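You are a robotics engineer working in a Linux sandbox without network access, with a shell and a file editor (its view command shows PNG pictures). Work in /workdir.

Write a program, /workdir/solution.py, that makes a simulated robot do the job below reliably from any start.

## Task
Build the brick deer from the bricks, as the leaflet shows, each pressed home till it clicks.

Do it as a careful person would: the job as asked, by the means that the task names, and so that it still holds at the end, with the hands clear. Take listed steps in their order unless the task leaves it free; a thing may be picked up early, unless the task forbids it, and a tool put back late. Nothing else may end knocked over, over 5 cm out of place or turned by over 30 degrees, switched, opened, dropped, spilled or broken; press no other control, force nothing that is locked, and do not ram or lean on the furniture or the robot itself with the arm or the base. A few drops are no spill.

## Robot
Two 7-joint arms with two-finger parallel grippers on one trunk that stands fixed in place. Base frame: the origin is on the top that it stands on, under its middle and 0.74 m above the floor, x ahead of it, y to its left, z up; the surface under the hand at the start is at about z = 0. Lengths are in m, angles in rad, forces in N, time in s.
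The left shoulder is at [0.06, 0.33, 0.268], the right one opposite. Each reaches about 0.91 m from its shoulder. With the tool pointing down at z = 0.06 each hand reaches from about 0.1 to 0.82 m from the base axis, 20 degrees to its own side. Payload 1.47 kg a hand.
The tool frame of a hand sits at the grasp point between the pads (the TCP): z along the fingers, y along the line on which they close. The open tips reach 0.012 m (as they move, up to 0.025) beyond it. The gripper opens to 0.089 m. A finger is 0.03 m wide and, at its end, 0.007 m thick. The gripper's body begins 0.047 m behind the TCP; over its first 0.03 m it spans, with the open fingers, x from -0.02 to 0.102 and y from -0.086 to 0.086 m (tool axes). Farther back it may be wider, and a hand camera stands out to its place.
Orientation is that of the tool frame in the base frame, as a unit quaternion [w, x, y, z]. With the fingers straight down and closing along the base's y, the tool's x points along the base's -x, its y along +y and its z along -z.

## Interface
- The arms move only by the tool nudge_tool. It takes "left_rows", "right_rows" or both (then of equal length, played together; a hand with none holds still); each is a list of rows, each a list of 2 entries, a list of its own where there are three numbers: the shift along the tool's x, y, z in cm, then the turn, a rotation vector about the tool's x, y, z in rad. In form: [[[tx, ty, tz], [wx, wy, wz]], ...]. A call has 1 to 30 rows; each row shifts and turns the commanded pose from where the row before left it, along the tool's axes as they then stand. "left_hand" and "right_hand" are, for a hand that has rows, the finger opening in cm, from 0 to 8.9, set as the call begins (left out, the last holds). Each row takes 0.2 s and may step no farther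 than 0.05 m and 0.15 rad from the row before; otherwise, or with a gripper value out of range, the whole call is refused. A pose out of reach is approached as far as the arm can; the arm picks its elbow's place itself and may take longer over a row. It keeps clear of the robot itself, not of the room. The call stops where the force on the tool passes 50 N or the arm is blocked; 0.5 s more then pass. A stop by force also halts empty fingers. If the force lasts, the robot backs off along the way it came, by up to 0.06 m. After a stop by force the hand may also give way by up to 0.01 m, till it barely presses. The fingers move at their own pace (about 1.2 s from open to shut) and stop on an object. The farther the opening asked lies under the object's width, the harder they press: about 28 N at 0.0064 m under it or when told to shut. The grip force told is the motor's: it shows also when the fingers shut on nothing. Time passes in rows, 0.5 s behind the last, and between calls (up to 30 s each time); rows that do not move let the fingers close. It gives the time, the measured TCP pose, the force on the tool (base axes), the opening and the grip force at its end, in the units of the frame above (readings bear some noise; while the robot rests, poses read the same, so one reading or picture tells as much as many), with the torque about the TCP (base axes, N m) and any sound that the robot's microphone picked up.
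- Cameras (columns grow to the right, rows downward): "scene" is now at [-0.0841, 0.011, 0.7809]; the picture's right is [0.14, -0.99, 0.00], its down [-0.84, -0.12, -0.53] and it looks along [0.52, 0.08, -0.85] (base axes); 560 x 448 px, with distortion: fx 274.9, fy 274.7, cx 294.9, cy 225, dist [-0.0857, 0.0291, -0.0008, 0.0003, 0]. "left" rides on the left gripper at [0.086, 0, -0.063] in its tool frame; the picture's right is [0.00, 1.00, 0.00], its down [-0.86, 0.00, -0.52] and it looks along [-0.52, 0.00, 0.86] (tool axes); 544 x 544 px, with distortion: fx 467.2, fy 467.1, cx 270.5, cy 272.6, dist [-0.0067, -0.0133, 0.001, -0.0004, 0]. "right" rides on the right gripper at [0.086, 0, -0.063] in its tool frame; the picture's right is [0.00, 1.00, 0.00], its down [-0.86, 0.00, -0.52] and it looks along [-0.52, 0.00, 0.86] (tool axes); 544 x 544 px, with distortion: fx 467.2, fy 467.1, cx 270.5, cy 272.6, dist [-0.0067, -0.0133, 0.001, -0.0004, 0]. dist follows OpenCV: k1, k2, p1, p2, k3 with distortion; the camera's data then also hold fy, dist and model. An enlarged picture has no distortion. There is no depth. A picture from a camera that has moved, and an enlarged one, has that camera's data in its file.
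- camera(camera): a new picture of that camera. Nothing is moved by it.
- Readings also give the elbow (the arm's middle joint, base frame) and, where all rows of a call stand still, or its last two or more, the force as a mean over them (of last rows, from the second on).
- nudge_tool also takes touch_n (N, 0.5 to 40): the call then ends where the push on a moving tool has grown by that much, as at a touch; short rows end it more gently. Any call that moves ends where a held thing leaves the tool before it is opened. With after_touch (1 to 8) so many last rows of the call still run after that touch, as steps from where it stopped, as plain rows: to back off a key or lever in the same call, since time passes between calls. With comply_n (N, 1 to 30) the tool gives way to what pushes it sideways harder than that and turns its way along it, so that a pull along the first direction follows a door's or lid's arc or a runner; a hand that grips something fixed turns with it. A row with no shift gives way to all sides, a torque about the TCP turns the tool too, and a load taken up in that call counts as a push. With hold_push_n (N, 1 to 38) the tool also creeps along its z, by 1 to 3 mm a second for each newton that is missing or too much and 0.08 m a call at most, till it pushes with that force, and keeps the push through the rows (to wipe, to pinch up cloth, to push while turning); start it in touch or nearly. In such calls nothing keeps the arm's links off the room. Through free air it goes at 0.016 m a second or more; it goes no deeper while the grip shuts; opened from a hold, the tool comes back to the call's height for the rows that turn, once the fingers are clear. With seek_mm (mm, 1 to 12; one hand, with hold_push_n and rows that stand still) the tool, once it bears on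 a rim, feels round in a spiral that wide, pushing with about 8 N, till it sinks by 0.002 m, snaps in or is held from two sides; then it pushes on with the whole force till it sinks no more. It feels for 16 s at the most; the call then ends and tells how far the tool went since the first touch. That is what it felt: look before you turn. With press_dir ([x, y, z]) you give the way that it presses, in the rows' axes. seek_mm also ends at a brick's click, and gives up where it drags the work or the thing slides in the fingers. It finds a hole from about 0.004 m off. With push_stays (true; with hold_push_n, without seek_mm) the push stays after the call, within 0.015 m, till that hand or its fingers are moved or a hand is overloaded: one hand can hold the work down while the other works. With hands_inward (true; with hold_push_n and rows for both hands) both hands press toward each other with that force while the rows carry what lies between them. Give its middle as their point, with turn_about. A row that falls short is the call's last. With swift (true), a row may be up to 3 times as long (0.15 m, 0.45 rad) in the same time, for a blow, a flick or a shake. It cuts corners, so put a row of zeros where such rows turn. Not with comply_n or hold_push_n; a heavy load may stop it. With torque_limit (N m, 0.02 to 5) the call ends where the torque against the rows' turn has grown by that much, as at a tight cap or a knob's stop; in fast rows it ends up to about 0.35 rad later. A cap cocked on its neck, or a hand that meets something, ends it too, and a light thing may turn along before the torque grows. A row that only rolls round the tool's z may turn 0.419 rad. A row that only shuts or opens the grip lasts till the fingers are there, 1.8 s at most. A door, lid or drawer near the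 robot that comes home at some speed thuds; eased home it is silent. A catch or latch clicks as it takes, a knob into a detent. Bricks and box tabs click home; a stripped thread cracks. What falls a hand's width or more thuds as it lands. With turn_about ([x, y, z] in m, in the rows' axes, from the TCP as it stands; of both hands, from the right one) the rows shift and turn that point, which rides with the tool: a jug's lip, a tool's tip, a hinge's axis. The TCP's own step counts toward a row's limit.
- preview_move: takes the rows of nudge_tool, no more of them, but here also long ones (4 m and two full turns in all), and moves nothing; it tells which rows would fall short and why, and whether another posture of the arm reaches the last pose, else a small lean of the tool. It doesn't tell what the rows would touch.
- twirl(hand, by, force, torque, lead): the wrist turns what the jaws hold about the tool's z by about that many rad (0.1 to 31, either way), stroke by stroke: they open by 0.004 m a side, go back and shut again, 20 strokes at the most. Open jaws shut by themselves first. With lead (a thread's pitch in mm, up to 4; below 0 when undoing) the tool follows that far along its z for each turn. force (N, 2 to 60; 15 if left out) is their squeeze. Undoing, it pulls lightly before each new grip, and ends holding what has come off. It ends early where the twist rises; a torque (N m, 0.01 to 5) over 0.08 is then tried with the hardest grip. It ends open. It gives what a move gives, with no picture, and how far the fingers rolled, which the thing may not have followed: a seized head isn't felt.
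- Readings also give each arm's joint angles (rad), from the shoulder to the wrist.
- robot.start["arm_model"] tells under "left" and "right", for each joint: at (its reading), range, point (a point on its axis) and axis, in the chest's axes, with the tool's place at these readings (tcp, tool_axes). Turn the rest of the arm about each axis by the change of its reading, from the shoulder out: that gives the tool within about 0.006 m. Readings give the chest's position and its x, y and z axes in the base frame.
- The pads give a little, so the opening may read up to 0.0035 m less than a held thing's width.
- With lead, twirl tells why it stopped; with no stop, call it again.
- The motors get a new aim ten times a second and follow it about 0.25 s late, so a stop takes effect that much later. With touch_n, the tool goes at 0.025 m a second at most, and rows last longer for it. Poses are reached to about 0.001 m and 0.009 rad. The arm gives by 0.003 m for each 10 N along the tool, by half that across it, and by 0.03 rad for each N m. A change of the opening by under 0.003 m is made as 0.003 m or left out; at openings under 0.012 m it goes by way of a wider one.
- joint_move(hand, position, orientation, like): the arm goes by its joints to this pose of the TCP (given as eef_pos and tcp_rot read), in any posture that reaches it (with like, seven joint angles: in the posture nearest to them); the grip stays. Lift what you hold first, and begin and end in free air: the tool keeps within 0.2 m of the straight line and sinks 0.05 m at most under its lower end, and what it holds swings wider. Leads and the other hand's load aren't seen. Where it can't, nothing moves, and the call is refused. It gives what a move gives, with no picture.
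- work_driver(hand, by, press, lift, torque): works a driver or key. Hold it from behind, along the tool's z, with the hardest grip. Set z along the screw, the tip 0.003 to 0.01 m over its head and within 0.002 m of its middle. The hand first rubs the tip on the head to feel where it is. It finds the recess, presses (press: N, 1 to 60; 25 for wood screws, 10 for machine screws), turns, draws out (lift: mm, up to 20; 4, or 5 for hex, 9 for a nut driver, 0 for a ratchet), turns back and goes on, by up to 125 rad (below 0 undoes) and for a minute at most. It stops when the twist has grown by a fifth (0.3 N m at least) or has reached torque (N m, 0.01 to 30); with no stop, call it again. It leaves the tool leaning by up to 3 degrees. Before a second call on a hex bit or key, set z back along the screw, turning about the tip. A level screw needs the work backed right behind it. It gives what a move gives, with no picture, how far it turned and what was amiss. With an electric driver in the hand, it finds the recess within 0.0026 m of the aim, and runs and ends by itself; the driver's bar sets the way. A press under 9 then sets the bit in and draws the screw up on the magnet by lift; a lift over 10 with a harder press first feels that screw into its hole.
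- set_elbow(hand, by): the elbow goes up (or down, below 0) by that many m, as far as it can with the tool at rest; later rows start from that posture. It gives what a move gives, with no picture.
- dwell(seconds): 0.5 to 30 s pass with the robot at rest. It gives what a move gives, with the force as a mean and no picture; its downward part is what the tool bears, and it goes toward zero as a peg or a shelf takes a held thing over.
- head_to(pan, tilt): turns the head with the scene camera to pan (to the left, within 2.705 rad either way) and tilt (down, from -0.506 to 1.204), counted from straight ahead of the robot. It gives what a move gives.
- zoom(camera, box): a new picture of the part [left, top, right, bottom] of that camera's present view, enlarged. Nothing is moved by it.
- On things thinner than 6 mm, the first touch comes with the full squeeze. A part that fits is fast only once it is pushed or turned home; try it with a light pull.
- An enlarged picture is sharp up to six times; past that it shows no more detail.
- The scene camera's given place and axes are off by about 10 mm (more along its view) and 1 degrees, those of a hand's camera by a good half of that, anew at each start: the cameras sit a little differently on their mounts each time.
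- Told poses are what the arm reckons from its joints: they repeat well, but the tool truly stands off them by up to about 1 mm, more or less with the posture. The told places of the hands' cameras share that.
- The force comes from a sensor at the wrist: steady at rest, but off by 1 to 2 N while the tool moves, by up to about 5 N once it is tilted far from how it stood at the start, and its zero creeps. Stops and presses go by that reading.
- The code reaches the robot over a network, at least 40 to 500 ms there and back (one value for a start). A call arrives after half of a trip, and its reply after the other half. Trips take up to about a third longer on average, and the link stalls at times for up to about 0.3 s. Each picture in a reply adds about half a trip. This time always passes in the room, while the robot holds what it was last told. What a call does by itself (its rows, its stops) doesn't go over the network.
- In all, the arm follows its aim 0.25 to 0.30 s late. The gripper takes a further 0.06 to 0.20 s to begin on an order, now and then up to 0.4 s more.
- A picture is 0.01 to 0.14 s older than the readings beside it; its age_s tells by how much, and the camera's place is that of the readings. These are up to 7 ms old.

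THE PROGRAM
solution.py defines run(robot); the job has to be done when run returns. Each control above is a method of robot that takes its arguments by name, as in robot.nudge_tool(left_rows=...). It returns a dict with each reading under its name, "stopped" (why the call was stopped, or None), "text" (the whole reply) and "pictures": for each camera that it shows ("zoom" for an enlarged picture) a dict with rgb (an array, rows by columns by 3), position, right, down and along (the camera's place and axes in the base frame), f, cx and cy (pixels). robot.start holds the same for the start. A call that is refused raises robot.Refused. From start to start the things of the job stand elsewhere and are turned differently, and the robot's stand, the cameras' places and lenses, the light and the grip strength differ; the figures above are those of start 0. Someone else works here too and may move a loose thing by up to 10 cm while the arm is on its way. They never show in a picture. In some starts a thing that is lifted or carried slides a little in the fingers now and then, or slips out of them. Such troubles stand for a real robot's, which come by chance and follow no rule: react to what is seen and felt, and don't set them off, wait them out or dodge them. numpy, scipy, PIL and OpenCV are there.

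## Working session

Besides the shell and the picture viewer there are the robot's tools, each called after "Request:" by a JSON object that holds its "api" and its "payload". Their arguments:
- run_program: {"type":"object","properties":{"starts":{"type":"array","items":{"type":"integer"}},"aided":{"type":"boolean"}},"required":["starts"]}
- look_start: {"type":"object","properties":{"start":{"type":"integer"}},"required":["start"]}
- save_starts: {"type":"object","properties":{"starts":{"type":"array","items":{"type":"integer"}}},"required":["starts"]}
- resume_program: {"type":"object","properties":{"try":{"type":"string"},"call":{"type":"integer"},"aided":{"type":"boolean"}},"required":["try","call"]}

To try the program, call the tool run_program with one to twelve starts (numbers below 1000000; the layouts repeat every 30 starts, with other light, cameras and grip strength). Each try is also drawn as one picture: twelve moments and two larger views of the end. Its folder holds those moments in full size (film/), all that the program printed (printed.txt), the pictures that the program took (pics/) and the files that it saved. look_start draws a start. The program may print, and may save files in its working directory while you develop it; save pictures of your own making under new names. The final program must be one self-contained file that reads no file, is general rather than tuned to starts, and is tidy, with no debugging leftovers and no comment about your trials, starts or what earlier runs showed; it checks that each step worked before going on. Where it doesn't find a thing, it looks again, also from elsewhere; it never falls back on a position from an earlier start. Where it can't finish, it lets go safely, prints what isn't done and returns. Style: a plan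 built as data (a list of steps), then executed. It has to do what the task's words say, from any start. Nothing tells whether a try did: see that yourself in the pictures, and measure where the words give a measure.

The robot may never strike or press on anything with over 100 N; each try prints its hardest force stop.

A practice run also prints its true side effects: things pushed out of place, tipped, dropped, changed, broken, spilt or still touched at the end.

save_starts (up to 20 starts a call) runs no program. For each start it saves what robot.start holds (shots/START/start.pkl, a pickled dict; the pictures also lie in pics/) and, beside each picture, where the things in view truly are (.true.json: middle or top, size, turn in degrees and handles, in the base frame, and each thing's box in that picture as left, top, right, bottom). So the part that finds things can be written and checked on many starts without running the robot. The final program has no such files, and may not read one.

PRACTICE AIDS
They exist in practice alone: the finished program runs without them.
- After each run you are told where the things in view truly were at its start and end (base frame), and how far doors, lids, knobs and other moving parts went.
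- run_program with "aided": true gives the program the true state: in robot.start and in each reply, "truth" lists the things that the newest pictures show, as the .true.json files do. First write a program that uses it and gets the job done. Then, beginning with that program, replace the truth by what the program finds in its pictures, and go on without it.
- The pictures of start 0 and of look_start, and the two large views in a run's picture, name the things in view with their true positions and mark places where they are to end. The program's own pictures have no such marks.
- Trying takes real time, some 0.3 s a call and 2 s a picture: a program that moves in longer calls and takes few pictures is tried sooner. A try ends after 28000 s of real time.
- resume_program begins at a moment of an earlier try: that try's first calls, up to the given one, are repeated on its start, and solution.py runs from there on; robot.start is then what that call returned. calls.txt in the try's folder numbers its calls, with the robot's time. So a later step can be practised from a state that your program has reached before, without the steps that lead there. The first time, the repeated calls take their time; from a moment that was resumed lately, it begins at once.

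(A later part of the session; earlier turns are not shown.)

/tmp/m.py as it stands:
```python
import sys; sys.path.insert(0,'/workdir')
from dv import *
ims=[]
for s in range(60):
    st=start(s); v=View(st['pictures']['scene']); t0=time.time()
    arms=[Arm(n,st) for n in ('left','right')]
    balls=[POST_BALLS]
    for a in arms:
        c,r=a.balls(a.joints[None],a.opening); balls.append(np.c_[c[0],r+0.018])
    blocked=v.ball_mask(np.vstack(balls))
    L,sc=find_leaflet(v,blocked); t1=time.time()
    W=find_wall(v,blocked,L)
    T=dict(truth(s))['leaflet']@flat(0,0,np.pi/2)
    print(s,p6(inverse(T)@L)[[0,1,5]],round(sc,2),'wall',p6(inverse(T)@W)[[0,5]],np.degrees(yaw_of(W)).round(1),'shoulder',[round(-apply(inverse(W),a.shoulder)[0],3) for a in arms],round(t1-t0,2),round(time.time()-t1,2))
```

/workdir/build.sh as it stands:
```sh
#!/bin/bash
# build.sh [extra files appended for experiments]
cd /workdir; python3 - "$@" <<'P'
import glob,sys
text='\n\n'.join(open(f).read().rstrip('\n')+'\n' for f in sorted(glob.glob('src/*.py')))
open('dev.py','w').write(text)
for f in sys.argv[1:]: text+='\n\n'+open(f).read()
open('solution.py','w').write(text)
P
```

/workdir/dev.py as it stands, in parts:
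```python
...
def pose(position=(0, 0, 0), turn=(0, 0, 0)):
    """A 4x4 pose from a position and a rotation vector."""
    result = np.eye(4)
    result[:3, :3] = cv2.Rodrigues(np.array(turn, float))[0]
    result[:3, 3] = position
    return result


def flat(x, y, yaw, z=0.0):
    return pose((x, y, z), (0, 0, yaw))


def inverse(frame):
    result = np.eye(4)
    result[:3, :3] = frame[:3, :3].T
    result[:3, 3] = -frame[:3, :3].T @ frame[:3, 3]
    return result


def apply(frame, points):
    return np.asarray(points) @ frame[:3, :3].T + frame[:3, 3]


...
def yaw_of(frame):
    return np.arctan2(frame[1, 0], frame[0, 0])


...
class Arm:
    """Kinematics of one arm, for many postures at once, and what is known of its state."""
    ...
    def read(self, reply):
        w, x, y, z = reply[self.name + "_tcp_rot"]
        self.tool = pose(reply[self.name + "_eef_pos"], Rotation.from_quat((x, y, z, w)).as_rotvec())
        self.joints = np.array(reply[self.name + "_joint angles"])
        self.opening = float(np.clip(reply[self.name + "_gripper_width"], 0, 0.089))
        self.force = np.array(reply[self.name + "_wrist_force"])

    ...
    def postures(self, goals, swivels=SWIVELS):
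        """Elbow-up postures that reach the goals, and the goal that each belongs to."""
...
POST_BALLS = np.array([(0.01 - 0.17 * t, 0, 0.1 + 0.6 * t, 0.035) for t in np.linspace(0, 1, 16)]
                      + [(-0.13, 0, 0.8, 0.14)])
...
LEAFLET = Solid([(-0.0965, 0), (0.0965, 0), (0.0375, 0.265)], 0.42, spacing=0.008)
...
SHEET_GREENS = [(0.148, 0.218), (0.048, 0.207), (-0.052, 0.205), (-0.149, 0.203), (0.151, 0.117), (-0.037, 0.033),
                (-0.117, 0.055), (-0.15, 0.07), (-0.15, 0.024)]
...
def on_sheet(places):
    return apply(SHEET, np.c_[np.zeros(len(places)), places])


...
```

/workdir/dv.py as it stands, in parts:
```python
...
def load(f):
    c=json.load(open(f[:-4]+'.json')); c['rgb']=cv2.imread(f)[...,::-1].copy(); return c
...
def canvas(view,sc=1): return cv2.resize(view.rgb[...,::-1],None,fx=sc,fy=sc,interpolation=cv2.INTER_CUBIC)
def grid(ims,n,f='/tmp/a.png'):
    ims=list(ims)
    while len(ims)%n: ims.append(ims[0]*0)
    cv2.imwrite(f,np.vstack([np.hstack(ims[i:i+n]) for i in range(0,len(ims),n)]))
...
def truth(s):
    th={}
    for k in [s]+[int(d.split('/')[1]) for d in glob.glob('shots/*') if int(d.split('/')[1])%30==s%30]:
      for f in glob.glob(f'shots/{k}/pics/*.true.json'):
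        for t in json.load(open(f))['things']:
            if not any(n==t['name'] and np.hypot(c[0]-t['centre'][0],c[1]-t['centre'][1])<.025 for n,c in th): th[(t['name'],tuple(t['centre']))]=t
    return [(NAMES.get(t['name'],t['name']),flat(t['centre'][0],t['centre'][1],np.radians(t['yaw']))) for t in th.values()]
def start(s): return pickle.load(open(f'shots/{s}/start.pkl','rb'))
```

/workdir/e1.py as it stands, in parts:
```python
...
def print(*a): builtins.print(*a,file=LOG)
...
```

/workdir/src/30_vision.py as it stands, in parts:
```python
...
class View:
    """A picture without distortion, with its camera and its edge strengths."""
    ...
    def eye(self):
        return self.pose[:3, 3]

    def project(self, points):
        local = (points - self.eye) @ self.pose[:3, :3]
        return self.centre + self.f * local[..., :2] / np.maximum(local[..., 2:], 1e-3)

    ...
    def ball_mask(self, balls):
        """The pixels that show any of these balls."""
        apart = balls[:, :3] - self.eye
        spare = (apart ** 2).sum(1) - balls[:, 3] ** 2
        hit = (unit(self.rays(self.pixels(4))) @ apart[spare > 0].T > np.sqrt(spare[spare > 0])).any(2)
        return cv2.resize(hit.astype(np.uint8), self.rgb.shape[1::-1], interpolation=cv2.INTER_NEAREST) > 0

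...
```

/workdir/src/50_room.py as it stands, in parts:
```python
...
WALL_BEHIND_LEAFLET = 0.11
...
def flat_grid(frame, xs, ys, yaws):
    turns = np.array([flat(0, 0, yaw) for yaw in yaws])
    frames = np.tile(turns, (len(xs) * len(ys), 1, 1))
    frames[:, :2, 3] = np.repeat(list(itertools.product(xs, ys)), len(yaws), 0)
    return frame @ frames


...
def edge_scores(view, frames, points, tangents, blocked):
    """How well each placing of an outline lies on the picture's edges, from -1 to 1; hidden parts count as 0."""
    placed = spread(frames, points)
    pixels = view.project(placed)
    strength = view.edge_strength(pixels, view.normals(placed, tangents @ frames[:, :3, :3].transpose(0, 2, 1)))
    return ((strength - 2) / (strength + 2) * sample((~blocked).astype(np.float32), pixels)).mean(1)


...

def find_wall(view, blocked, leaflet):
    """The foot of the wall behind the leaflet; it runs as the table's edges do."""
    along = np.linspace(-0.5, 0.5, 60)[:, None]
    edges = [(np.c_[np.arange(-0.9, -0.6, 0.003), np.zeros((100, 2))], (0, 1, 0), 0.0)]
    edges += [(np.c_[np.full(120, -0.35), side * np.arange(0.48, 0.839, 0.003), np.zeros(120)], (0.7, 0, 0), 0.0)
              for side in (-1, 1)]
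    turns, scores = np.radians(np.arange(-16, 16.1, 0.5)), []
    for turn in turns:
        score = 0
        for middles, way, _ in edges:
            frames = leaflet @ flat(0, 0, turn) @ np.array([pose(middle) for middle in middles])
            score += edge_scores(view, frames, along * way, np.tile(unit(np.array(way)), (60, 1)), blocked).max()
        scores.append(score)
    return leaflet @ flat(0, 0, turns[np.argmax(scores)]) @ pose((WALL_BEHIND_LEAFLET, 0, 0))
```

```bash
cd /workdir && python3 - <<'E'
p='src/50_room.py'; s=open(p).read()
s=s[:s.index('def find_wall')]+'''def find_wall(view, blocked, leaflet):
    """The foot of the wall behind the leaflet; it runs as the table's front edge and its ends do."""
    along = np.linspace(-0.5, 0.5, 60)[:, None]
    front = flat_grid(np.eye(4), np.arange(-0.9, -0.6, 0.003), [0], [0])
    ends = [flat_grid(np.eye(4), [-0.35], side * np.arange(0.48, 0.84, 0.003), [np.pi / 2]) for side in (-1, 1)]

    def straightness(turn):
        return sum(edge_scores(view, leaflet @ flat(0, 0, turn) @ frames, along * (0, length, 0),
                               np.tile((0, 1.0, 0), (len(along), 1)), blocked).max()
                   for frames, length in ((front, 1.1), (ends[0], 0.7), (ends[1], 0.7)))

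    turn = max(np.radians(np.arange(-16, 16.1, 0.5)), key=straightness)
    return leaflet @ flat(0, 0, turn) @ pose((WALL_BEHIND_LEAFLET, 0, 0))
'''
open(p,'w').write(s)
E
./build.sh; python3 /tmp/m.py
```

```text
0 [ 6.05 13.03  0.01] 0.96 wall [115.94   2.51] -89.5 shoulder [np.float64(0.8), np.float64(0.14)] 0.4 0.22
1 [  12.15 -124.98  -15.11] 0.24 wall [122.13   0.89] -93.1 shoulder [np.float64(0.766), np.float64(0.107)] 0.35 0.23
2 [-17.65   6.95   1.16] 1.25 wall [92.21 -2.84] 89.2 shoulder [np.float64(0.11), np.float64(0.77)] 0.34 0.22
3 [ 36.99 -15.82 -13.26] 0.62 wall [146.96  -1.26] -90.3 shoulder [np.float64(0.813), np.float64(0.153)] 0.33 0.21
4 [-12.27 -16.04  -2.29] 0.53 wall [97.06 -6.29] -90.3 shoulder [np.float64(0.767), np.float64(0.107)] 0.38 0.2
5 [-10.32  27.86   1.3 ] 1.32 wall [99.66  1.3 ] 90.3 shoulder [np.float64(0.105), np.float64(0.765)] 0.32 0.2
6 [ -2.94 -14.43   1.01] 0.86 wall [106.96   2.51] 89.5 shoulder [np.float64(0.081), np.float64(0.741)] 0.32 0.2
7 [30.54 69.77 28.82] 0.15 wall [137.35  13.82] 99.8 shoulder [np.float64(0.089), np.float64(0.739)] 0.34 0.21
8 [-124.32   58.16  -69.28] 0.16 wall [-79.2  -65.78] -54.8 shoulder [np.float64(0.562), np.float64(0.023)] 0.33 0.21
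9 [  3.95 -20.36  -0.56] 0.94 wall [113.6   -4.56] 43.4 shoulder [np.float64(0.243), np.float64(0.697)] 0.33 0.2
10 [ 1.02 -4.56  0.43] 1.4 wall [110.96   1.93] 88.9 shoulder [np.float64(0.14), np.float64(0.8)] 0.31 0.2
11 [  -0.67 -116.63  -42.01] 0.01 wall [ 73.63 -47.51] -137.5 shoulder [np.float64(0.342), np.float64(-0.104)] 0.35 0.2
12 [12.19 -6.21 -1.32] 1.06 wall [122.19  -0.32] -45.3 shoulder [np.float64(0.774), np.float64(0.304)] 0.36 0.21
13 [-4.07 -4.79  2.59] 0.82 wall [104.88  -7.91] -89.9 shoulder [np.float64(0.772), np.float64(0.112)] 0.35 0.21
14 [ 52.6  -57.1  -22.57] 0.31 wall [161.88  -6.57] -60.6 shoulder [np.float64(0.747), np.float64(0.173)] 0.34 0.19
15 [43.09 13.86 -2.42] 0.72 wall [152.12   7.58] -45.4 shoulder [np.float64(0.746), np.float64(0.276)] 0.3 0.21
16 [17.39 -5.07 -1.12] 1.11 wall [127.38  -0.62] -0.6 shoulder [np.float64(0.715), np.float64(0.708)] 0.31 0.23
17 [ 9.51 -8.04 -0.7 ] 0.89 wall [118.74   6.8 ] 89.8 shoulder [np.float64(0.13), np.float64(0.79)] 0.34 0.24
18 [ -1.17 -96.65 -39.29] 0.19 wall [ 99.1  -24.29] -71.3 shoulder [np.float64(0.65), np.float64(0.025)] 0.37 0.21
19 [ 9.64 10.68  0.29] 0.8 wall [119.33   4.29] -45.7 shoulder [np.float64(0.733), np.float64(0.26)] 0.34 0.22
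20 [13.92 -5.97 -0.29] 0.95 wall [123.61  -4.29] 89.7 shoulder [np.float64(0.143), np.float64(0.803)] 0.35 0.22
21 [-103.51    0.62  -44.  ] 0.34 wall [-48.52 -60.  ] -60.0 shoulder [np.float64(0.606), np.float64(0.034)] 0.35 0.21
22 [-16.28  -3.65   2.  ] 0.86 wall [93.68  1.5 ] -44.5 shoulder [np.float64(0.674), np.float64(0.211)] 0.32 0.22
23 [-7.21  7.68  0.3 ] 0.98 wall [102.78   0.8 ] 90.8 shoulder [np.float64(0.102), np.float64(0.762)] 0.35 0.22
24 [-10.1   -2.91   1.14] 0.71 wall [99.81 -2.36] -90.4 shoulder [np.float64(0.78), np.float64(0.12)] 0.39 0.23
25 [-322.44  -65.    -66.3 ] -0.08 wall [-307.71  -82.3 ] -82.3 shoulder [np.float64(0.515), np.float64(-0.139)] 0.34 0.21
26 [ 9.22 27.55  0.15] 1.23 wall [119.17   1.65] 90.7 shoulder [np.float64(0.139), np.float64(0.799)] 0.35 0.25
27 [-104.39   74.65  -93.15] 0.0 wall [-110.44  -93.15] -89.2 shoulder [np.float64(0.412), np.float64(-0.248)] 0.34 0.22
28 [ -4.46 -12.9    3.14] 1.11 wall [105.54   0.14] -89.9 shoulder [np.float64(0.8), np.float64(0.14)] 0.37 0.22
29 [-253.65 -186.87  147.54] 0.03 wall [-358.87  163.04] 72.0 shoulder [np.float64(-0.195), np.float64(0.432)] 0.36 0.23
30 [10.51  8.33  1.13] 0.92 wall [120.35   3.13] -88.9 shoulder [np.float64(0.808), np.float64(0.148)] 0.38 0.23
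31 [-20.02 -96.62 146.6 ] 0.04 wall [-120.19  155.6 ] 61.6 shoulder [np.float64(-0.237), np.float64(0.344)] 0.35 0.25
32 [5.45 5.77 1.14] 1.2 wall [115.39  -1.86] 90.1 shoulder [np.float64(0.127), np.float64(0.787)] 0.37 0.23
33 [ 16.09 -68.95 123.86] 0.34 wall [-68.   139.86] 50.9 shoulder [np.float64(-0.158), np.float64(0.354)] 0.32 0.22
34 [ 48.06 -11.45 -15.4 ] 0.49 wall [157.48  -5.9 ] -89.9 shoulder [np.float64(0.83), np.float64(0.17)] 0.32 0.21
35 [-8.29  4.08  0.15] 1.2 wall [101.69   1.15] 90.2 shoulder [np.float64(0.108), np.float64(0.768)] 0.33 0.24
36 [ 32.31 -12.94  -0.71] 1.21 wall [142.18   2.79] 89.8 shoulder [np.float64(0.115), np.float64(0.775)] 0.39 0.23
37 [  7.01 103.23   0.88] 0.46 wall [116.75   3.88] 89.9 shoulder [np.float64(0.124), np.float64(0.784)] 0.35 0.24
38 [21.31 64.82  4.45] 0.61 wall [129.45 -10.55] 0.4 shoulder [np.float64(0.683), np.float64(0.688)] 0.38 0.23
39 [-15.89 -11.1    0.01] 0.82 wall [93.84 -3.99] 44.0 shoulder [np.float64(0.216), np.float64(0.675)] 0.32 0.23
40 [ 6.44 -0.64  0.43] 1.16 wall [116.25   3.43] 90.4 shoulder [np.float64(0.137), np.float64(0.797)] 0.38 0.22
41 [-47.17 -61.81 -27.71] 0.21 wall [ 60.54 -11.71] -101.7 shoulder [np.float64(0.656), np.float64(0.01)] 0.34 0.21
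42 [ 0.81 22.39  0.97] 0.89 wall [110.77   1.47] -43.5 shoulder [np.float64(0.762), np.float64(0.307)] 0.35 0.2
43 [-28.53 -28.71 136.87] 0.43 wall [-99.77 130.37] 48.4 shoulder [np.float64(-0.134), np.float64(0.359)] 0.33 0.21
44 [-14.1   -3.22  -0.29] 0.86 wall [94.49  9.21] -44.8 shoulder [np.float64(0.714), np.float64(0.249)] 0.36 0.21
45 [0.22 9.47 2.29] 0.99 wall [109.21   7.79] -44.2 shoulder [np.float64(0.71), np.float64(0.25)] 0.32 0.21
46 [ 5.3   2.01 -2.27] 0.98 wall [115.29  -0.77] -0.8 shoulder [np.float64(0.704), np.float64(0.695)] 0.32 0.23
47 [10.35  1.25 -0.7 ] 1.06 wall [119.68   6.3 ] 89.3 shoulder [np.float64(0.134), np.float64(0.794)] 0.35 0.23
48 [-14.23 -90.93 118.41] 0.15 wall [-44.39 105.91] 58.9 shoulder [np.float64(-0.004), np.float64(0.561)] 0.36 0.24
49 [-1.85 -2.96  0.27] 0.85 wall [107.76   4.77] -45.2 shoulder [np.float64(0.721), np.float64(0.252)] 0.34 0.21
50 [29.92 -5.89 -1.43] 1.07 wall [139.72  -3.43] 90.6 shoulder [np.float64(0.152), np.float64(0.812)] 0.34 0.23
51 [-95.    30.   -30.85] 0.43 wall [ 10.82 -15.85] -15.8 shoulder [np.float64(0.606), np.float64(0.425)] 0.34 0.2
52 [-105.76   -3.54  -51.75] 0.31 wall [-64.1  -67.75] -113.7 shoulder [np.float64(0.222), np.float64(-0.383)] 0.34 0.2
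53 [ -97.79  104.31 -108.31] 0.33 wall [-103.19  -92.81] -2.8 shoulder [np.float64(0.401), np.float64(0.368)] 0.34 0.21
54 [ 19.82 -25.82 120.57] 0.51 wall [-60.06 136.57] 48.6 shoulder [np.float64(-0.112), np.float64(0.383)] 0.32 0.22
55 [ -4.56 -22.35   0.55] 1.06 wall [105.41  -1.45] -1.4 shoulder [np.float64(0.716), np.float64(0.7)] 0.34 0.2
56 [  5.29 -12.87   0.72] 0.92 wall [115.29   0.72] 89.7 shoulder [np.float64(0.14), np.float64(0.8)] 0.35 0.21
57 [  8.42 -13.98   1.13] 0.96 wall [118.1   -4.37] -0.4 shoulder [np.float64(0.707), np.float64(0.703)] 0.35 0.21
58 [-29.59  16.57 132.83] 0.8 wall [-118.4   143.83] 53.8 shoulder [np.float64(-0.212), np.float64(0.32)] 0.34 0.21
59 [-66.2  -80.59 120.15] 0.16 wall [-117.25  117.65] 26.7 shoulder [np.float64(0.229), np.float64(0.525)] 0.39 0.25
```

```bash
cd /workdir && cat >> dv.py <<'E'
def blocked_of(st,v,pad=0.018):
    balls=[POST_BALLS]
    for n in ('left','right'):
        a=Arm(n,st); c,r=a.balls(a.joints[None],a.opening); balls.append(np.c_[c[0],r+pad])
    return v.ball_mask(np.vstack(balls))
E
cat > /tmp/m.py <<'E'
import sys; sys.path.insert(0,'/workdir')
from dv import *
ims=[]
for s in (1,8,25,27,29,58):
    st=start(s); view=v=View(st['pictures']['scene']); blocked=blocked_of(st,v)
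    im=canvas(v); im[blocked]=im[blocked]//2+np.uint8([60,0,0])
    T=dict(truth(s))['leaflet']@flat(0,0,np.pi/2)
    for u in v.project(apply(T,on_sheet(SHEET_GREENS))): cv2.circle(im,tuple(np.int32(u)),2,(0,0,255),-1)
    for u in v.project(apply(T,LEAFLET.points)): cv2.circle(im,tuple(np.int32(u)),1,(0,255,255),-1)
    ims.append(im)
grid(ims,3)
E
python3 /tmp/m.py
```

```text
(no output)
```

View /tmp/a.png

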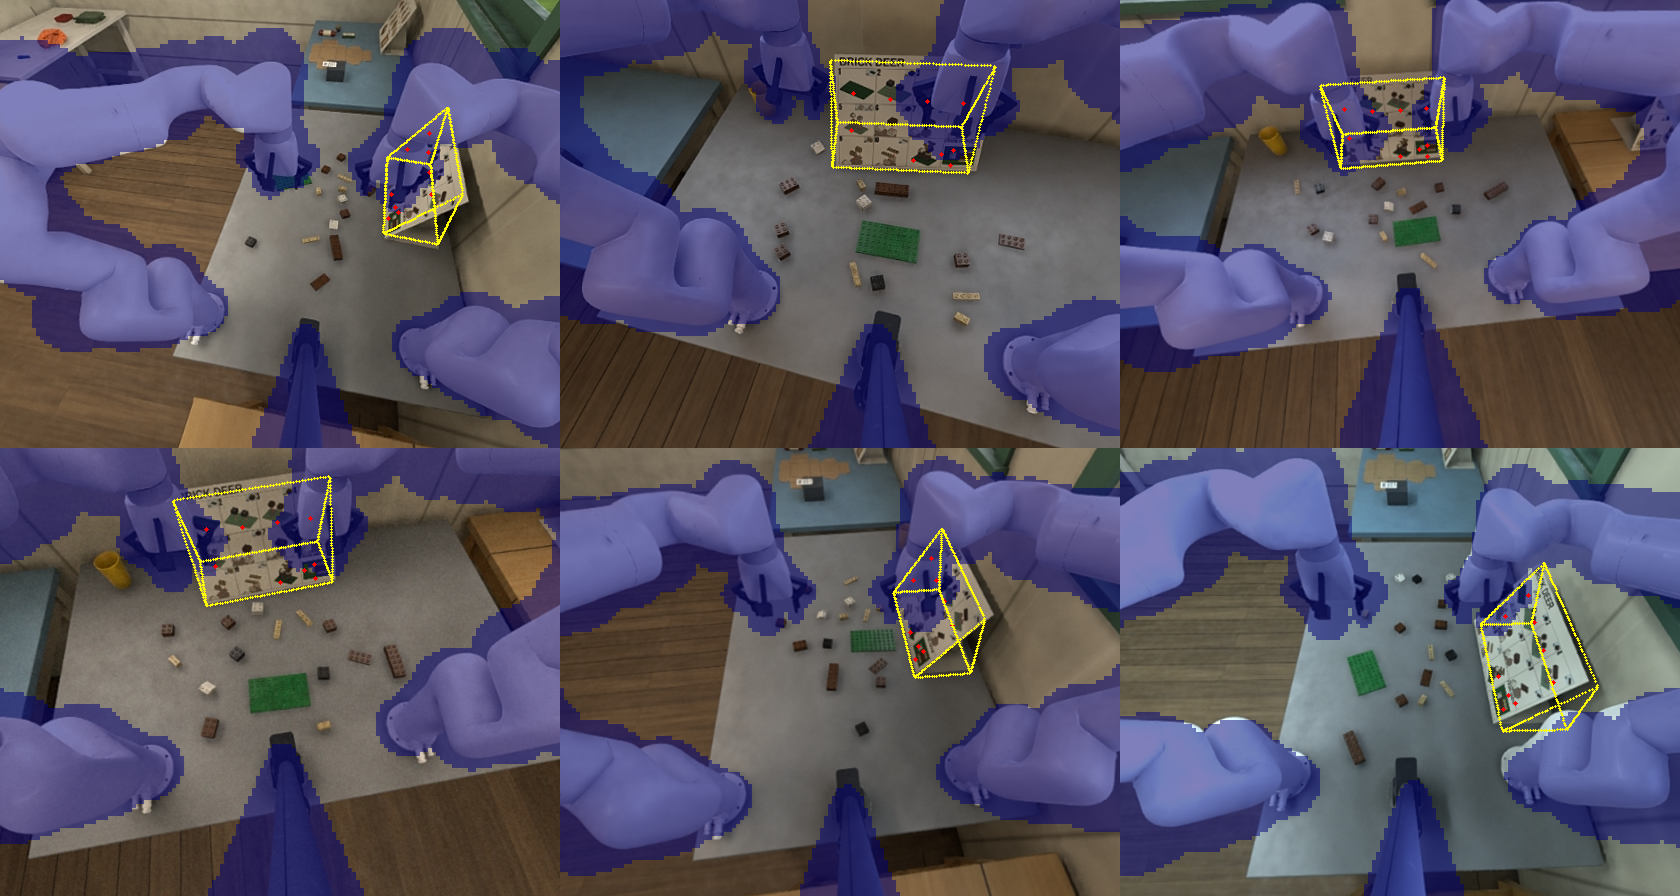

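```bash
cd /workdir
cat >> dv.py <<'E'
def true_room(s):
    L=dict(truth(s))['leaflet']@flat(0,0,np.pi/2)
    yaw=np.round(yaw_of(L)/(np.pi/4))*np.pi/4
    return L,flat(L[0,3],L[1,3],yaw)@pose((0.12,0,0))
E
cat > /tmp/m.py <<'E'
import sys; sys.path.insert(0,'/workdir')
from dv import *
def tool_at(p,yaw,lean=0): return flat(p[0],p[1],yaw,p[2])@pose(turn=(np.pi,0,0))@pose(turn=(0,lean,0))
st=start(0); a=Arm('right',st)
for p in ((.27,-.26,.58),(.3,-.24,.58),(.3,-.2,.55),(.33,-.22,.55)):
    J,_=a.postures(tool_at(p,np.pi),swivels=(0,-.3,.3,-.6,.6))
    c,r=a.balls(J,.089)
    for j,cc in zip(J,c): print(p,j.round(2),'side',(-cc[:,1]+r).max().round(3),'diag',((cc-a.shoulder)@[.707,-.707,0]+r).max().round(3),'top',(cc[:,2]+r).max().round(2))
for s in range(30):
    st=start(s); L,W=true_room(s)
    out=[]
    for n in ('left','right'):
        a=Arm(n,st); c,r=a.balls(a.joints[None],.089)
        out+=[a.tool[:3,3].round(2),round(float(-(apply(inverse(W),c[0])[:,0]+r).max()),3),round(float(-apply(inverse(W),a.shoulder)[0]),3),a.joints.round(1)]
    print(s,round(np.degrees(yaw_of(W))),*out)
E
python3 /tmp/m.py
```

```text
(0.27, -0.26, 0.58) [ 0.32 -0.44  0.    1.35  0.    2.23 -2.82] side 0.471 diag 0.168 top 0.88
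(0.27, -0.26, 0.58) [ 0.99 -0.49 -0.3   1.34 -0.18  2.26 -2.53] side 0.517 diag 0.18 top 0.88
(0.3, -0.24, 0.58) [ 0.36 -0.35  0.    1.28  0.    2.2  -2.78] side 0.463 diag 0.175 top 0.88
(0.3, -0.24, 0.58) [ 0.9  -0.37 -0.3   1.28 -0.14  2.22 -2.6 ] side 0.493 diag 0.181 top 0.88
(0.3, -0.24, 0.58) [ 1.84 -0.59 -0.6   1.24 -0.46  2.36 -2.16] side 0.51 diag 0.258 top 0.88
(0.3, -0.24, 0.58) [-1.13 -0.59  0.6   1.24  0.46  2.36  2.87] side 0.39 diag 0.175 top 0.88
(0.3, -0.2, 0.55) [ 0.5  -0.39  0.    1.44  0.    2.09 -2.65] side 0.471 diag 0.149 top 0.85
(0.3, -0.2, 0.55) [ 1.03 -0.42 -0.3   1.43 -0.14  2.1  -2.46] side 0.501 diag 0.165 top 0.85
(0.3, -0.2, 0.55) [-0.04 -0.42  0.3   1.43  0.14  2.1  -2.83] side 0.429 diag 0.147 top 0.85
(0.3, -0.2, 0.55) [ 1.84 -0.62 -0.6   1.4  -0.42  2.23 -2.08] side 0.515 diag 0.254 top 0.85
(0.33, -0.22, 0.55) [ 0.39 -0.33  0.    1.39  0.    2.08 -2.75] side 0.462 diag 0.182 top 0.85
(0.33, -0.22, 0.55) [ 0.87 -0.36 -0.3   1.39 -0.12  2.09 -2.61] side 0.49 diag 0.187 top 0.85
(0.33, -0.22, 0.55) [-0.1  -0.36  0.3   1.39  0.12  2.09 -2.9 ] side 0.427 diag 0.182 top 0.85
(0.33, -0.22, 0.55) [ 1.5  -0.48 -0.6   1.38 -0.32  2.15 -2.37] side 0.517 diag 0.224 top 0.85
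0 -90 [0.38 0.27 0.31] 0.651 0.8 [ 1.2 -0.8 -0.7  2.3 -0.5  1.5 -2.5] [ 0.44 -0.14  0.29] -0.021 0.14 [ 1.5 -0.3 -0.9  2.  -0.2  1.3 -2.5]
1 -90 [0.37 0.13 0.31] 0.511 0.798 [ 1.1 -0.4 -0.4  2.2 -0.2  1.4 -2.4] [ 0.37 -0.14  0.33] -0.028 0.138 [ 0.8 -0.4 -0.2  2.2 -0.1  1.4 -2.5]
2 90 [0.38 0.1  0.3 ] -0.002 0.133 [ 0.8 -0.3 -0.1  2.1 -0.   1.3 -2.5] [ 0.38 -0.26  0.29] 0.639 0.793 [ 1.3 -0.8 -0.8  2.3 -0.5  1.5 -2.4]
3 -90 [0.42 0.2  0.26] 0.572 0.788 [ 0.6 -0.3 -0.3  2.3 -0.1  1.2 -2.7] [ 0.37 -0.13  0.31] -0.051 0.128 [ 1.1 -0.4 -0.4  2.2 -0.2  1.4 -2.4]
4 -90 [0.44 0.14 0.3 ] 0.514 0.79 [ 0.7 -0.2 -0.2  2.  -0.   1.3 -2.6] [ 0.43 -0.17  0.27] -0.034 0.13 [ 1.1 -0.3 -0.6  2.2 -0.2  1.2 -2.6]
5 90 [0.38 0.07 0.3 ] 0.013 0.127 [ 0.7 -0.2 -0.   2.1 -0.   1.3 -2.5] [ 0.46 -0.35  0.24] 0.715 0.787 [ 1.3 -0.7 -1.1  2.2 -0.6  1.3 -2.7]
6 90 [0.38 0.08 0.29] -0.034 0.092 [ 0.9 -0.2 -0.2  2.1 -0.   1.3 -2.4] [ 0.43 -0.33  0.29] 0.563 0.752 [-1.1 -0.6  0.8  2.2  0.4  1.4  2.7]
7 90 [0.4  0.24 0.29] -0.058 0.119 [ 0.6 -0.5 -0.3  2.3 -0.1  1.3 -2.7] [ 0.37 -0.14  0.32] 0.5 0.779 [ 1.1 -0.4 -0.4  2.2 -0.2  1.4 -2.4]
8 0 [0.47 0.31 0.26] 0.231 0.686 [ 1.2 -0.4 -1.   2.2 -0.4  1.2 -2.8] [ 0.39 -0.04  0.33] 0.312 0.686 [ 0.7 -0.1  0.1  1.9  0.   1.4 -2.4]
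9 45 [ 0.46 -0.02  0.27] 0.088 0.23 [ 0.5  0.2  0.2  1.7 -0.   1.3 -2.4] [ 0.36 -0.38  0.33] 0.45 0.697 [-0.9 -0.7  0.5  2.3  0.3  1.5  2.6]
10 90 [0.44 0.13 0.28] 0.023 0.143 [ 0.8 -0.2 -0.3  2.1 -0.   1.2 -2.6] [ 0.38 -0.26  0.3 ] 0.642 0.803 [ 1.3 -0.8 -0.8  2.3 -0.5  1.5 -2.4]
11 -90 [0.38 0.09 0.32] 0.475 0.8 [ 0.8 -0.3 -0.1  2.1 -0.   1.3 -2.5] [ 0.41 -0.22  0.27] -0.058 0.14 [ 0.9 -0.5 -0.5  2.3 -0.2  1.3 -2.6]
12 -45 [0.35 0.18 0.34] 0.392 0.771 [ 1.1 -0.6 -0.4  2.2 -0.2  1.5 -2.4] [ 0.38 -0.1   0.29] 0.156 0.305 [ 0.9 -0.3 -0.2  2.2 -0.1  1.3 -2.5]
13 -90 [0.44 0.15 0.24] 0.513 0.785 [ 0.7 -0.2 -0.2  2.2 -0.   1.1 -2.7] [ 0.42 -0.19  0.27] -0.048 0.125 [ 0.9 -0.4 -0.5  2.2 -0.2  1.2 -2.6]
14 -45 [0.35 0.53 0.35] 0.607 0.738 [-0.9 -0.4  0.2  2.1  0.1  1.4  2.4] [0.39 0.04 0.29] 0.154 0.271 [ 0.8  0.   0.1  1.8 -0.   1.3 -2.3]
15 -45 [0.36 0.39 0.33] 0.472 0.712 [-0.6 -0.6  0.3  2.3  0.2  1.5  2.8] [0.39 0.05 0.29] 0.129 0.245 [ 0.8  0.1  0.1  1.8 -0.   1.3 -2.3]
16 0 [0.54 0.31 0.25] 0.175 0.704 [ 1.9 -0.8 -1.4  1.9 -0.8  1.4 -2.5] [ 0.44 -0.15  0.24] 0.28 0.704 [ 1.5 -0.3 -0.9  2.2 -0.3  1.2 -2.5]
17 90 [0.44 0.15 0.24] 0.008 0.13 [ 0.7 -0.2 -0.2  2.2 -0.   1.1 -2.7] [ 0.41 -0.22  0.3 ] 0.59 0.79 [ 1.4 -0.6 -0.8  2.2 -0.4  1.4 -2.4]
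18 -45 [0.4  0.5  0.29] 0.554 0.74 [-1.2 -0.4  0.6  2.2  0.2  1.3  2.5] [0.46 0.07 0.25] 0.149 0.273 [ 0.7  0.3  0.1  1.6 -0.   1.3 -2.3]
19 -45 [0.38 0.52 0.32] 0.572 0.733 [-0.8 -0.4  0.2  2.2  0.1  1.4  2.5] [0.45 0.09 0.25] 0.147 0.267 [ 0.8  0.3  0.1  1.5 -0.   1.3 -2.3]
20 90 [0.44 0.13 0.28] 0.015 0.136 [ 0.9 -0.2 -0.4  2.  -0.1  1.2 -2.6] [ 0.39 -0.26  0.35] 0.634 0.796 [ 1.3 -0.7 -0.7  2.1 -0.5  1.6 -2.4]
21 0 [0.36 0.16 0.32] 0.302 0.645 [ 1.1 -0.5 -0.4  2.2 -0.2  1.4 -2.4] [ 0.45 -0.11  0.29] 0.211 0.645 [ 0.6 -0.1 -0.1  2.  -0.   1.3 -2.6]
22 -45 [0.19 0.71 0.3 ] 0.571 0.7 [-1.6 -0.3  0.3  2.1  0.1  1.3  1.8] [0.39 0.06 0.29] 0.118 0.233 [ 0.8  0.1  0.1  1.7 -0.   1.3 -2.3]
23 90 [0.38 0.27 0.31] -0.079 0.125 [ 0.7 -0.6 -0.4  2.3 -0.2  1.4 -2.7] [ 0.38 -0.1   0.29] 0.471 0.785 [ 0.8 -0.3 -0.2  2.2 -0.1  1.3 -2.5]
24 -90 [0.43 0.18 0.31] 0.562 0.803 [ 0.7 -0.3 -0.3  2.1 -0.1  1.3 -2.7] [ 0.34 -0.19  0.35] -0.045 0.143 [ 0.7 -0.6 -0.2  2.2 -0.1  1.5 -2.6]
25 0 [0.37 0.11 0.3 ] 0.364 0.723 [ 1.  -0.4 -0.4  2.2 -0.1  1.3 -2.4] [ 0.44 -0.15  0.28] 0.3 0.723 [ 1.5 -0.3 -0.9  2.1 -0.3  1.3 -2.5]
26 90 [0.42 0.19 0.3 ] -0.006 0.143 [ 0.7 -0.3 -0.3  2.1 -0.1  1.3 -2.7] [ 0.43 -0.18  0.25] 0.565 0.803 [ 1.4 -0.5 -0.9  2.2 -0.4  1.2 -2.4]
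27 0 [0.44 0.15 0.28] 0.283 0.705 [ 0.7 -0.2 -0.2  2.1 -0.1  1.2 -2.7] [ 0.44 -0.15  0.26] 0.283 0.705 [ 1.5 -0.3 -0.9  2.1 -0.3  1.2 -2.5]
28 -90 [0.41 0.22 0.26] 0.612 0.814 [ 0.6 -0.4 -0.3  2.3 -0.1  1.2 -2.7] [ 0.43 -0.17  0.3 ] -0.008 0.154 [ 1.  -0.3 -0.5  2.1 -0.2  1.3 -2.6]
29 -90 [0.44 0.14 0.28] 0.528 0.809 [ 0.7 -0.2 -0.2  2.1 -0.   1.2 -2.6] [ 0.42 -0.2   0.28] -0.034 0.149 [ 0.9 -0.4 -0.5  2.2 -0.2  1.3 -2.6]
```

Request:
{"api": "look_start", "payload": {"start": 23}}

```text
time: 0.0
left_eef_pos: [0.3778, 0.2674, 0.307]
left_tcp_rot: [0.0, -0.001, 1.0, 0.0]
left_wrist_force: [0.0, 0.0, 0.0]
left_ft_torque: [0.0, 0.0, 0.0]
left_gripper_width: 0.0887
left_grip_force: 0.1
left_joint angles: [0.686, -0.579, -0.375, 2.3, -0.206, 1.393, -2.737]
left_elbow: [-0.0199, 0.421, 0.5401]
right_eef_pos: [0.3774, -0.1043, 0.2925]
right_tcp_rot: [0.0, 0.0, 1.0, 0.0]
right_wrist_force: [0.0, 0.0, 0.0]
right_ft_torque: [0.0, 0.0, 0.0]
right_gripper_width: 0.0887
right_grip_force: 0.0
right_joint angles: [0.836, -0.307, -0.19, 2.162, -0.059, 1.281, -2.47]
right_elbow: [0.041, -0.366, 0.5631]
chest position: [-0.0, -0.0, 0.2679]
chest axes: [[1.0, 0.0004, 0.0], [-0.0004, 1.0, 0.0], [0.0, 0.0, 1.0]]
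head pan, tilt: [-0.073, 0.99]
pictures: runs/014_start23/pics/000_scene.png, runs/014_start23/pics/000_right.png, runs/014_start23/pics/000_left.png
```

```bash
cd /workdir && ls runs/009_start0 runs/009_start0/film | head -50; cat runs/009_start0/calls.txt | cut -c1-160 | head -30
```

```text
runs/009_start0:
calls.txt
film
film.png
pics
printed.txt
solution.py

runs/009_start0/film:
00_0s.png
01_5s.png
02_10s.png
03_16s.png
04_22s.png
05_29s.png
06_29s.png
07_31s.png
08_34s.png
09_37s.png
10_39s.png
11_39s.png
1 2.0 s nudge_tool
2 5.1 s nudge_tool
3 8.1 s nudge_tool
4 8.4 s camera
5 10.4 s nudge_tool
6 10.8 s camera
7 12.6 s nudge_tool
8 12.9 s camera
9 14.1 s nudge_tool
10 14.5 s camera
11 15.7 s nudge_tool
12 16.0 s camera
13 19.5 s nudge_tool
14 19.8 s camera
15 21.8 s set_elbow
16 24.8 s joint_move
17 29.4 s joint_move
18 30.8 s head_to
19 31.2 s camera
20 33.3 s head_to
21 33.7 s camera
22 36.5 s head_to
23 36.8 s camera
24 38.7 s head_to
25 39.0 s camera
```

View /workdir/runs/009_start0/film.png

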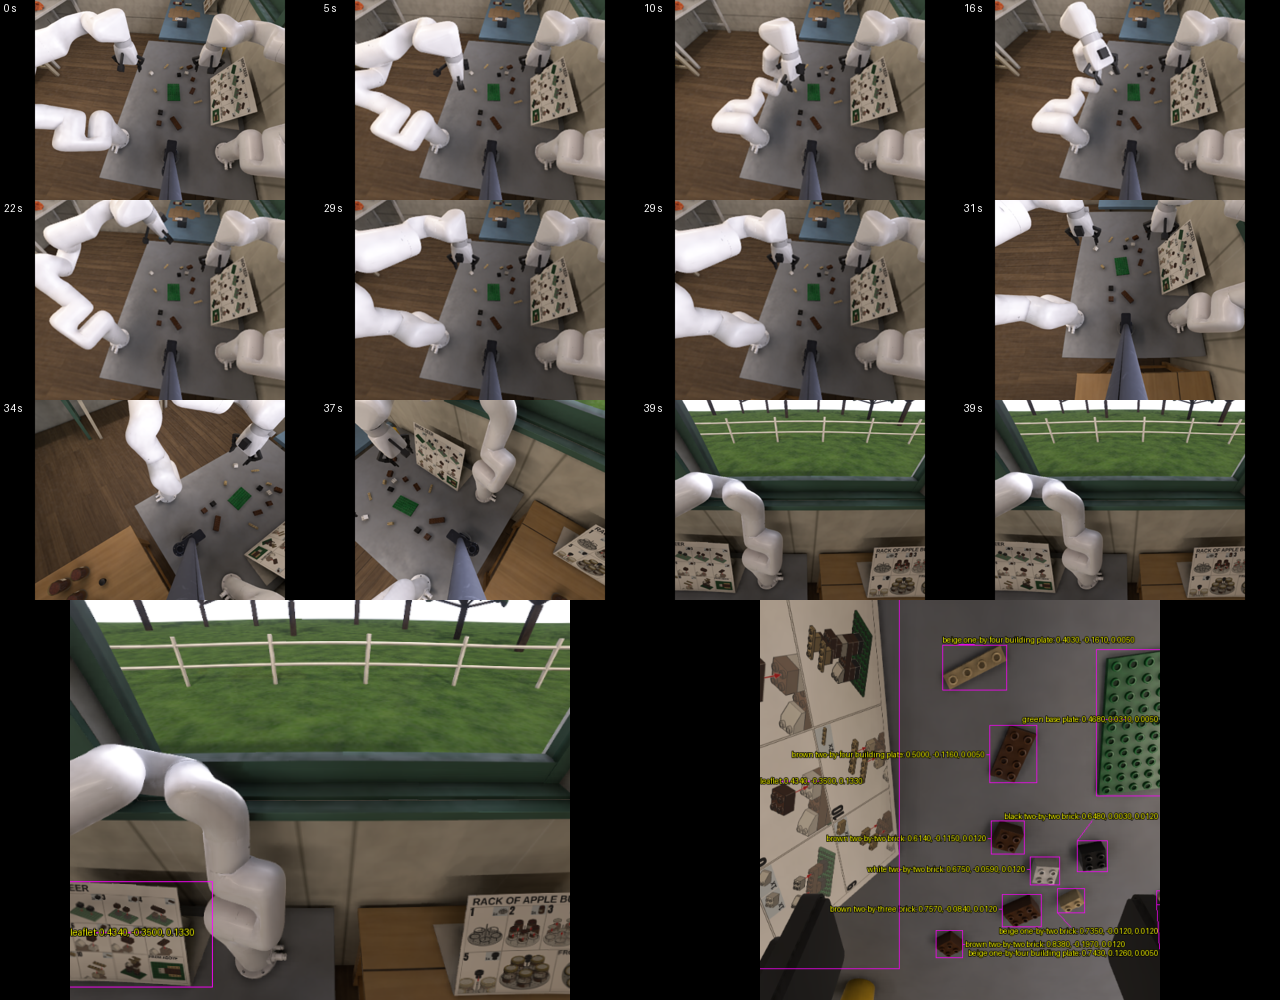

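```bash
cd /workdir && ls runs/009_start0/pics/*.png | tr '\n' ' '; python3 -c "
from dv import *
fs=sorted(glob.glob('runs/009_start0/pics/*scene.png'))[-4:]
print(fs)
for f in fs:
    c=load(f); print(c['position'],c['along'])
grid([cv2.imread(f) for f in fs],2)"
```

```text
runs/009_start0/pics/000_left.png runs/009_start0/pics/000_right.png runs/009_start0/pics/000_scene.png runs/009_start0/pics/005_left.png runs/009_start0/pics/008_left.png runs/009_start0/pics/010_left.png runs/009_start0/pics/012_left.png runs/009_start0/pics/015_left.png runs/009_start0/pics/017_left.png runs/009_start0/pics/024_scene.png runs/009_start0/pics/026_scene.png runs/009_start0/pics/028_scene.png runs/009_start0/pics/030_scene.png ['runs/009_start0/pics/024_scene.png', 'runs/009_start0/pics/026_scene.png', 'runs/009_start0/pics/028_scene.png', 'runs/009_start0/pics/030_scene.png']
[-0.0986, -0.0, 0.7681] [0.3626, -0.0003, -0.9319]
[-0.1268, 0.0517, 0.7681] [0.1963, 0.3049, -0.9319]
[-0.1268, -0.0516, 0.7681] [0.1963, -0.3052, -0.9318]
[-0.1599, -0.0964, 0.8083] [0.0011, -0.7641, -0.6451]
```

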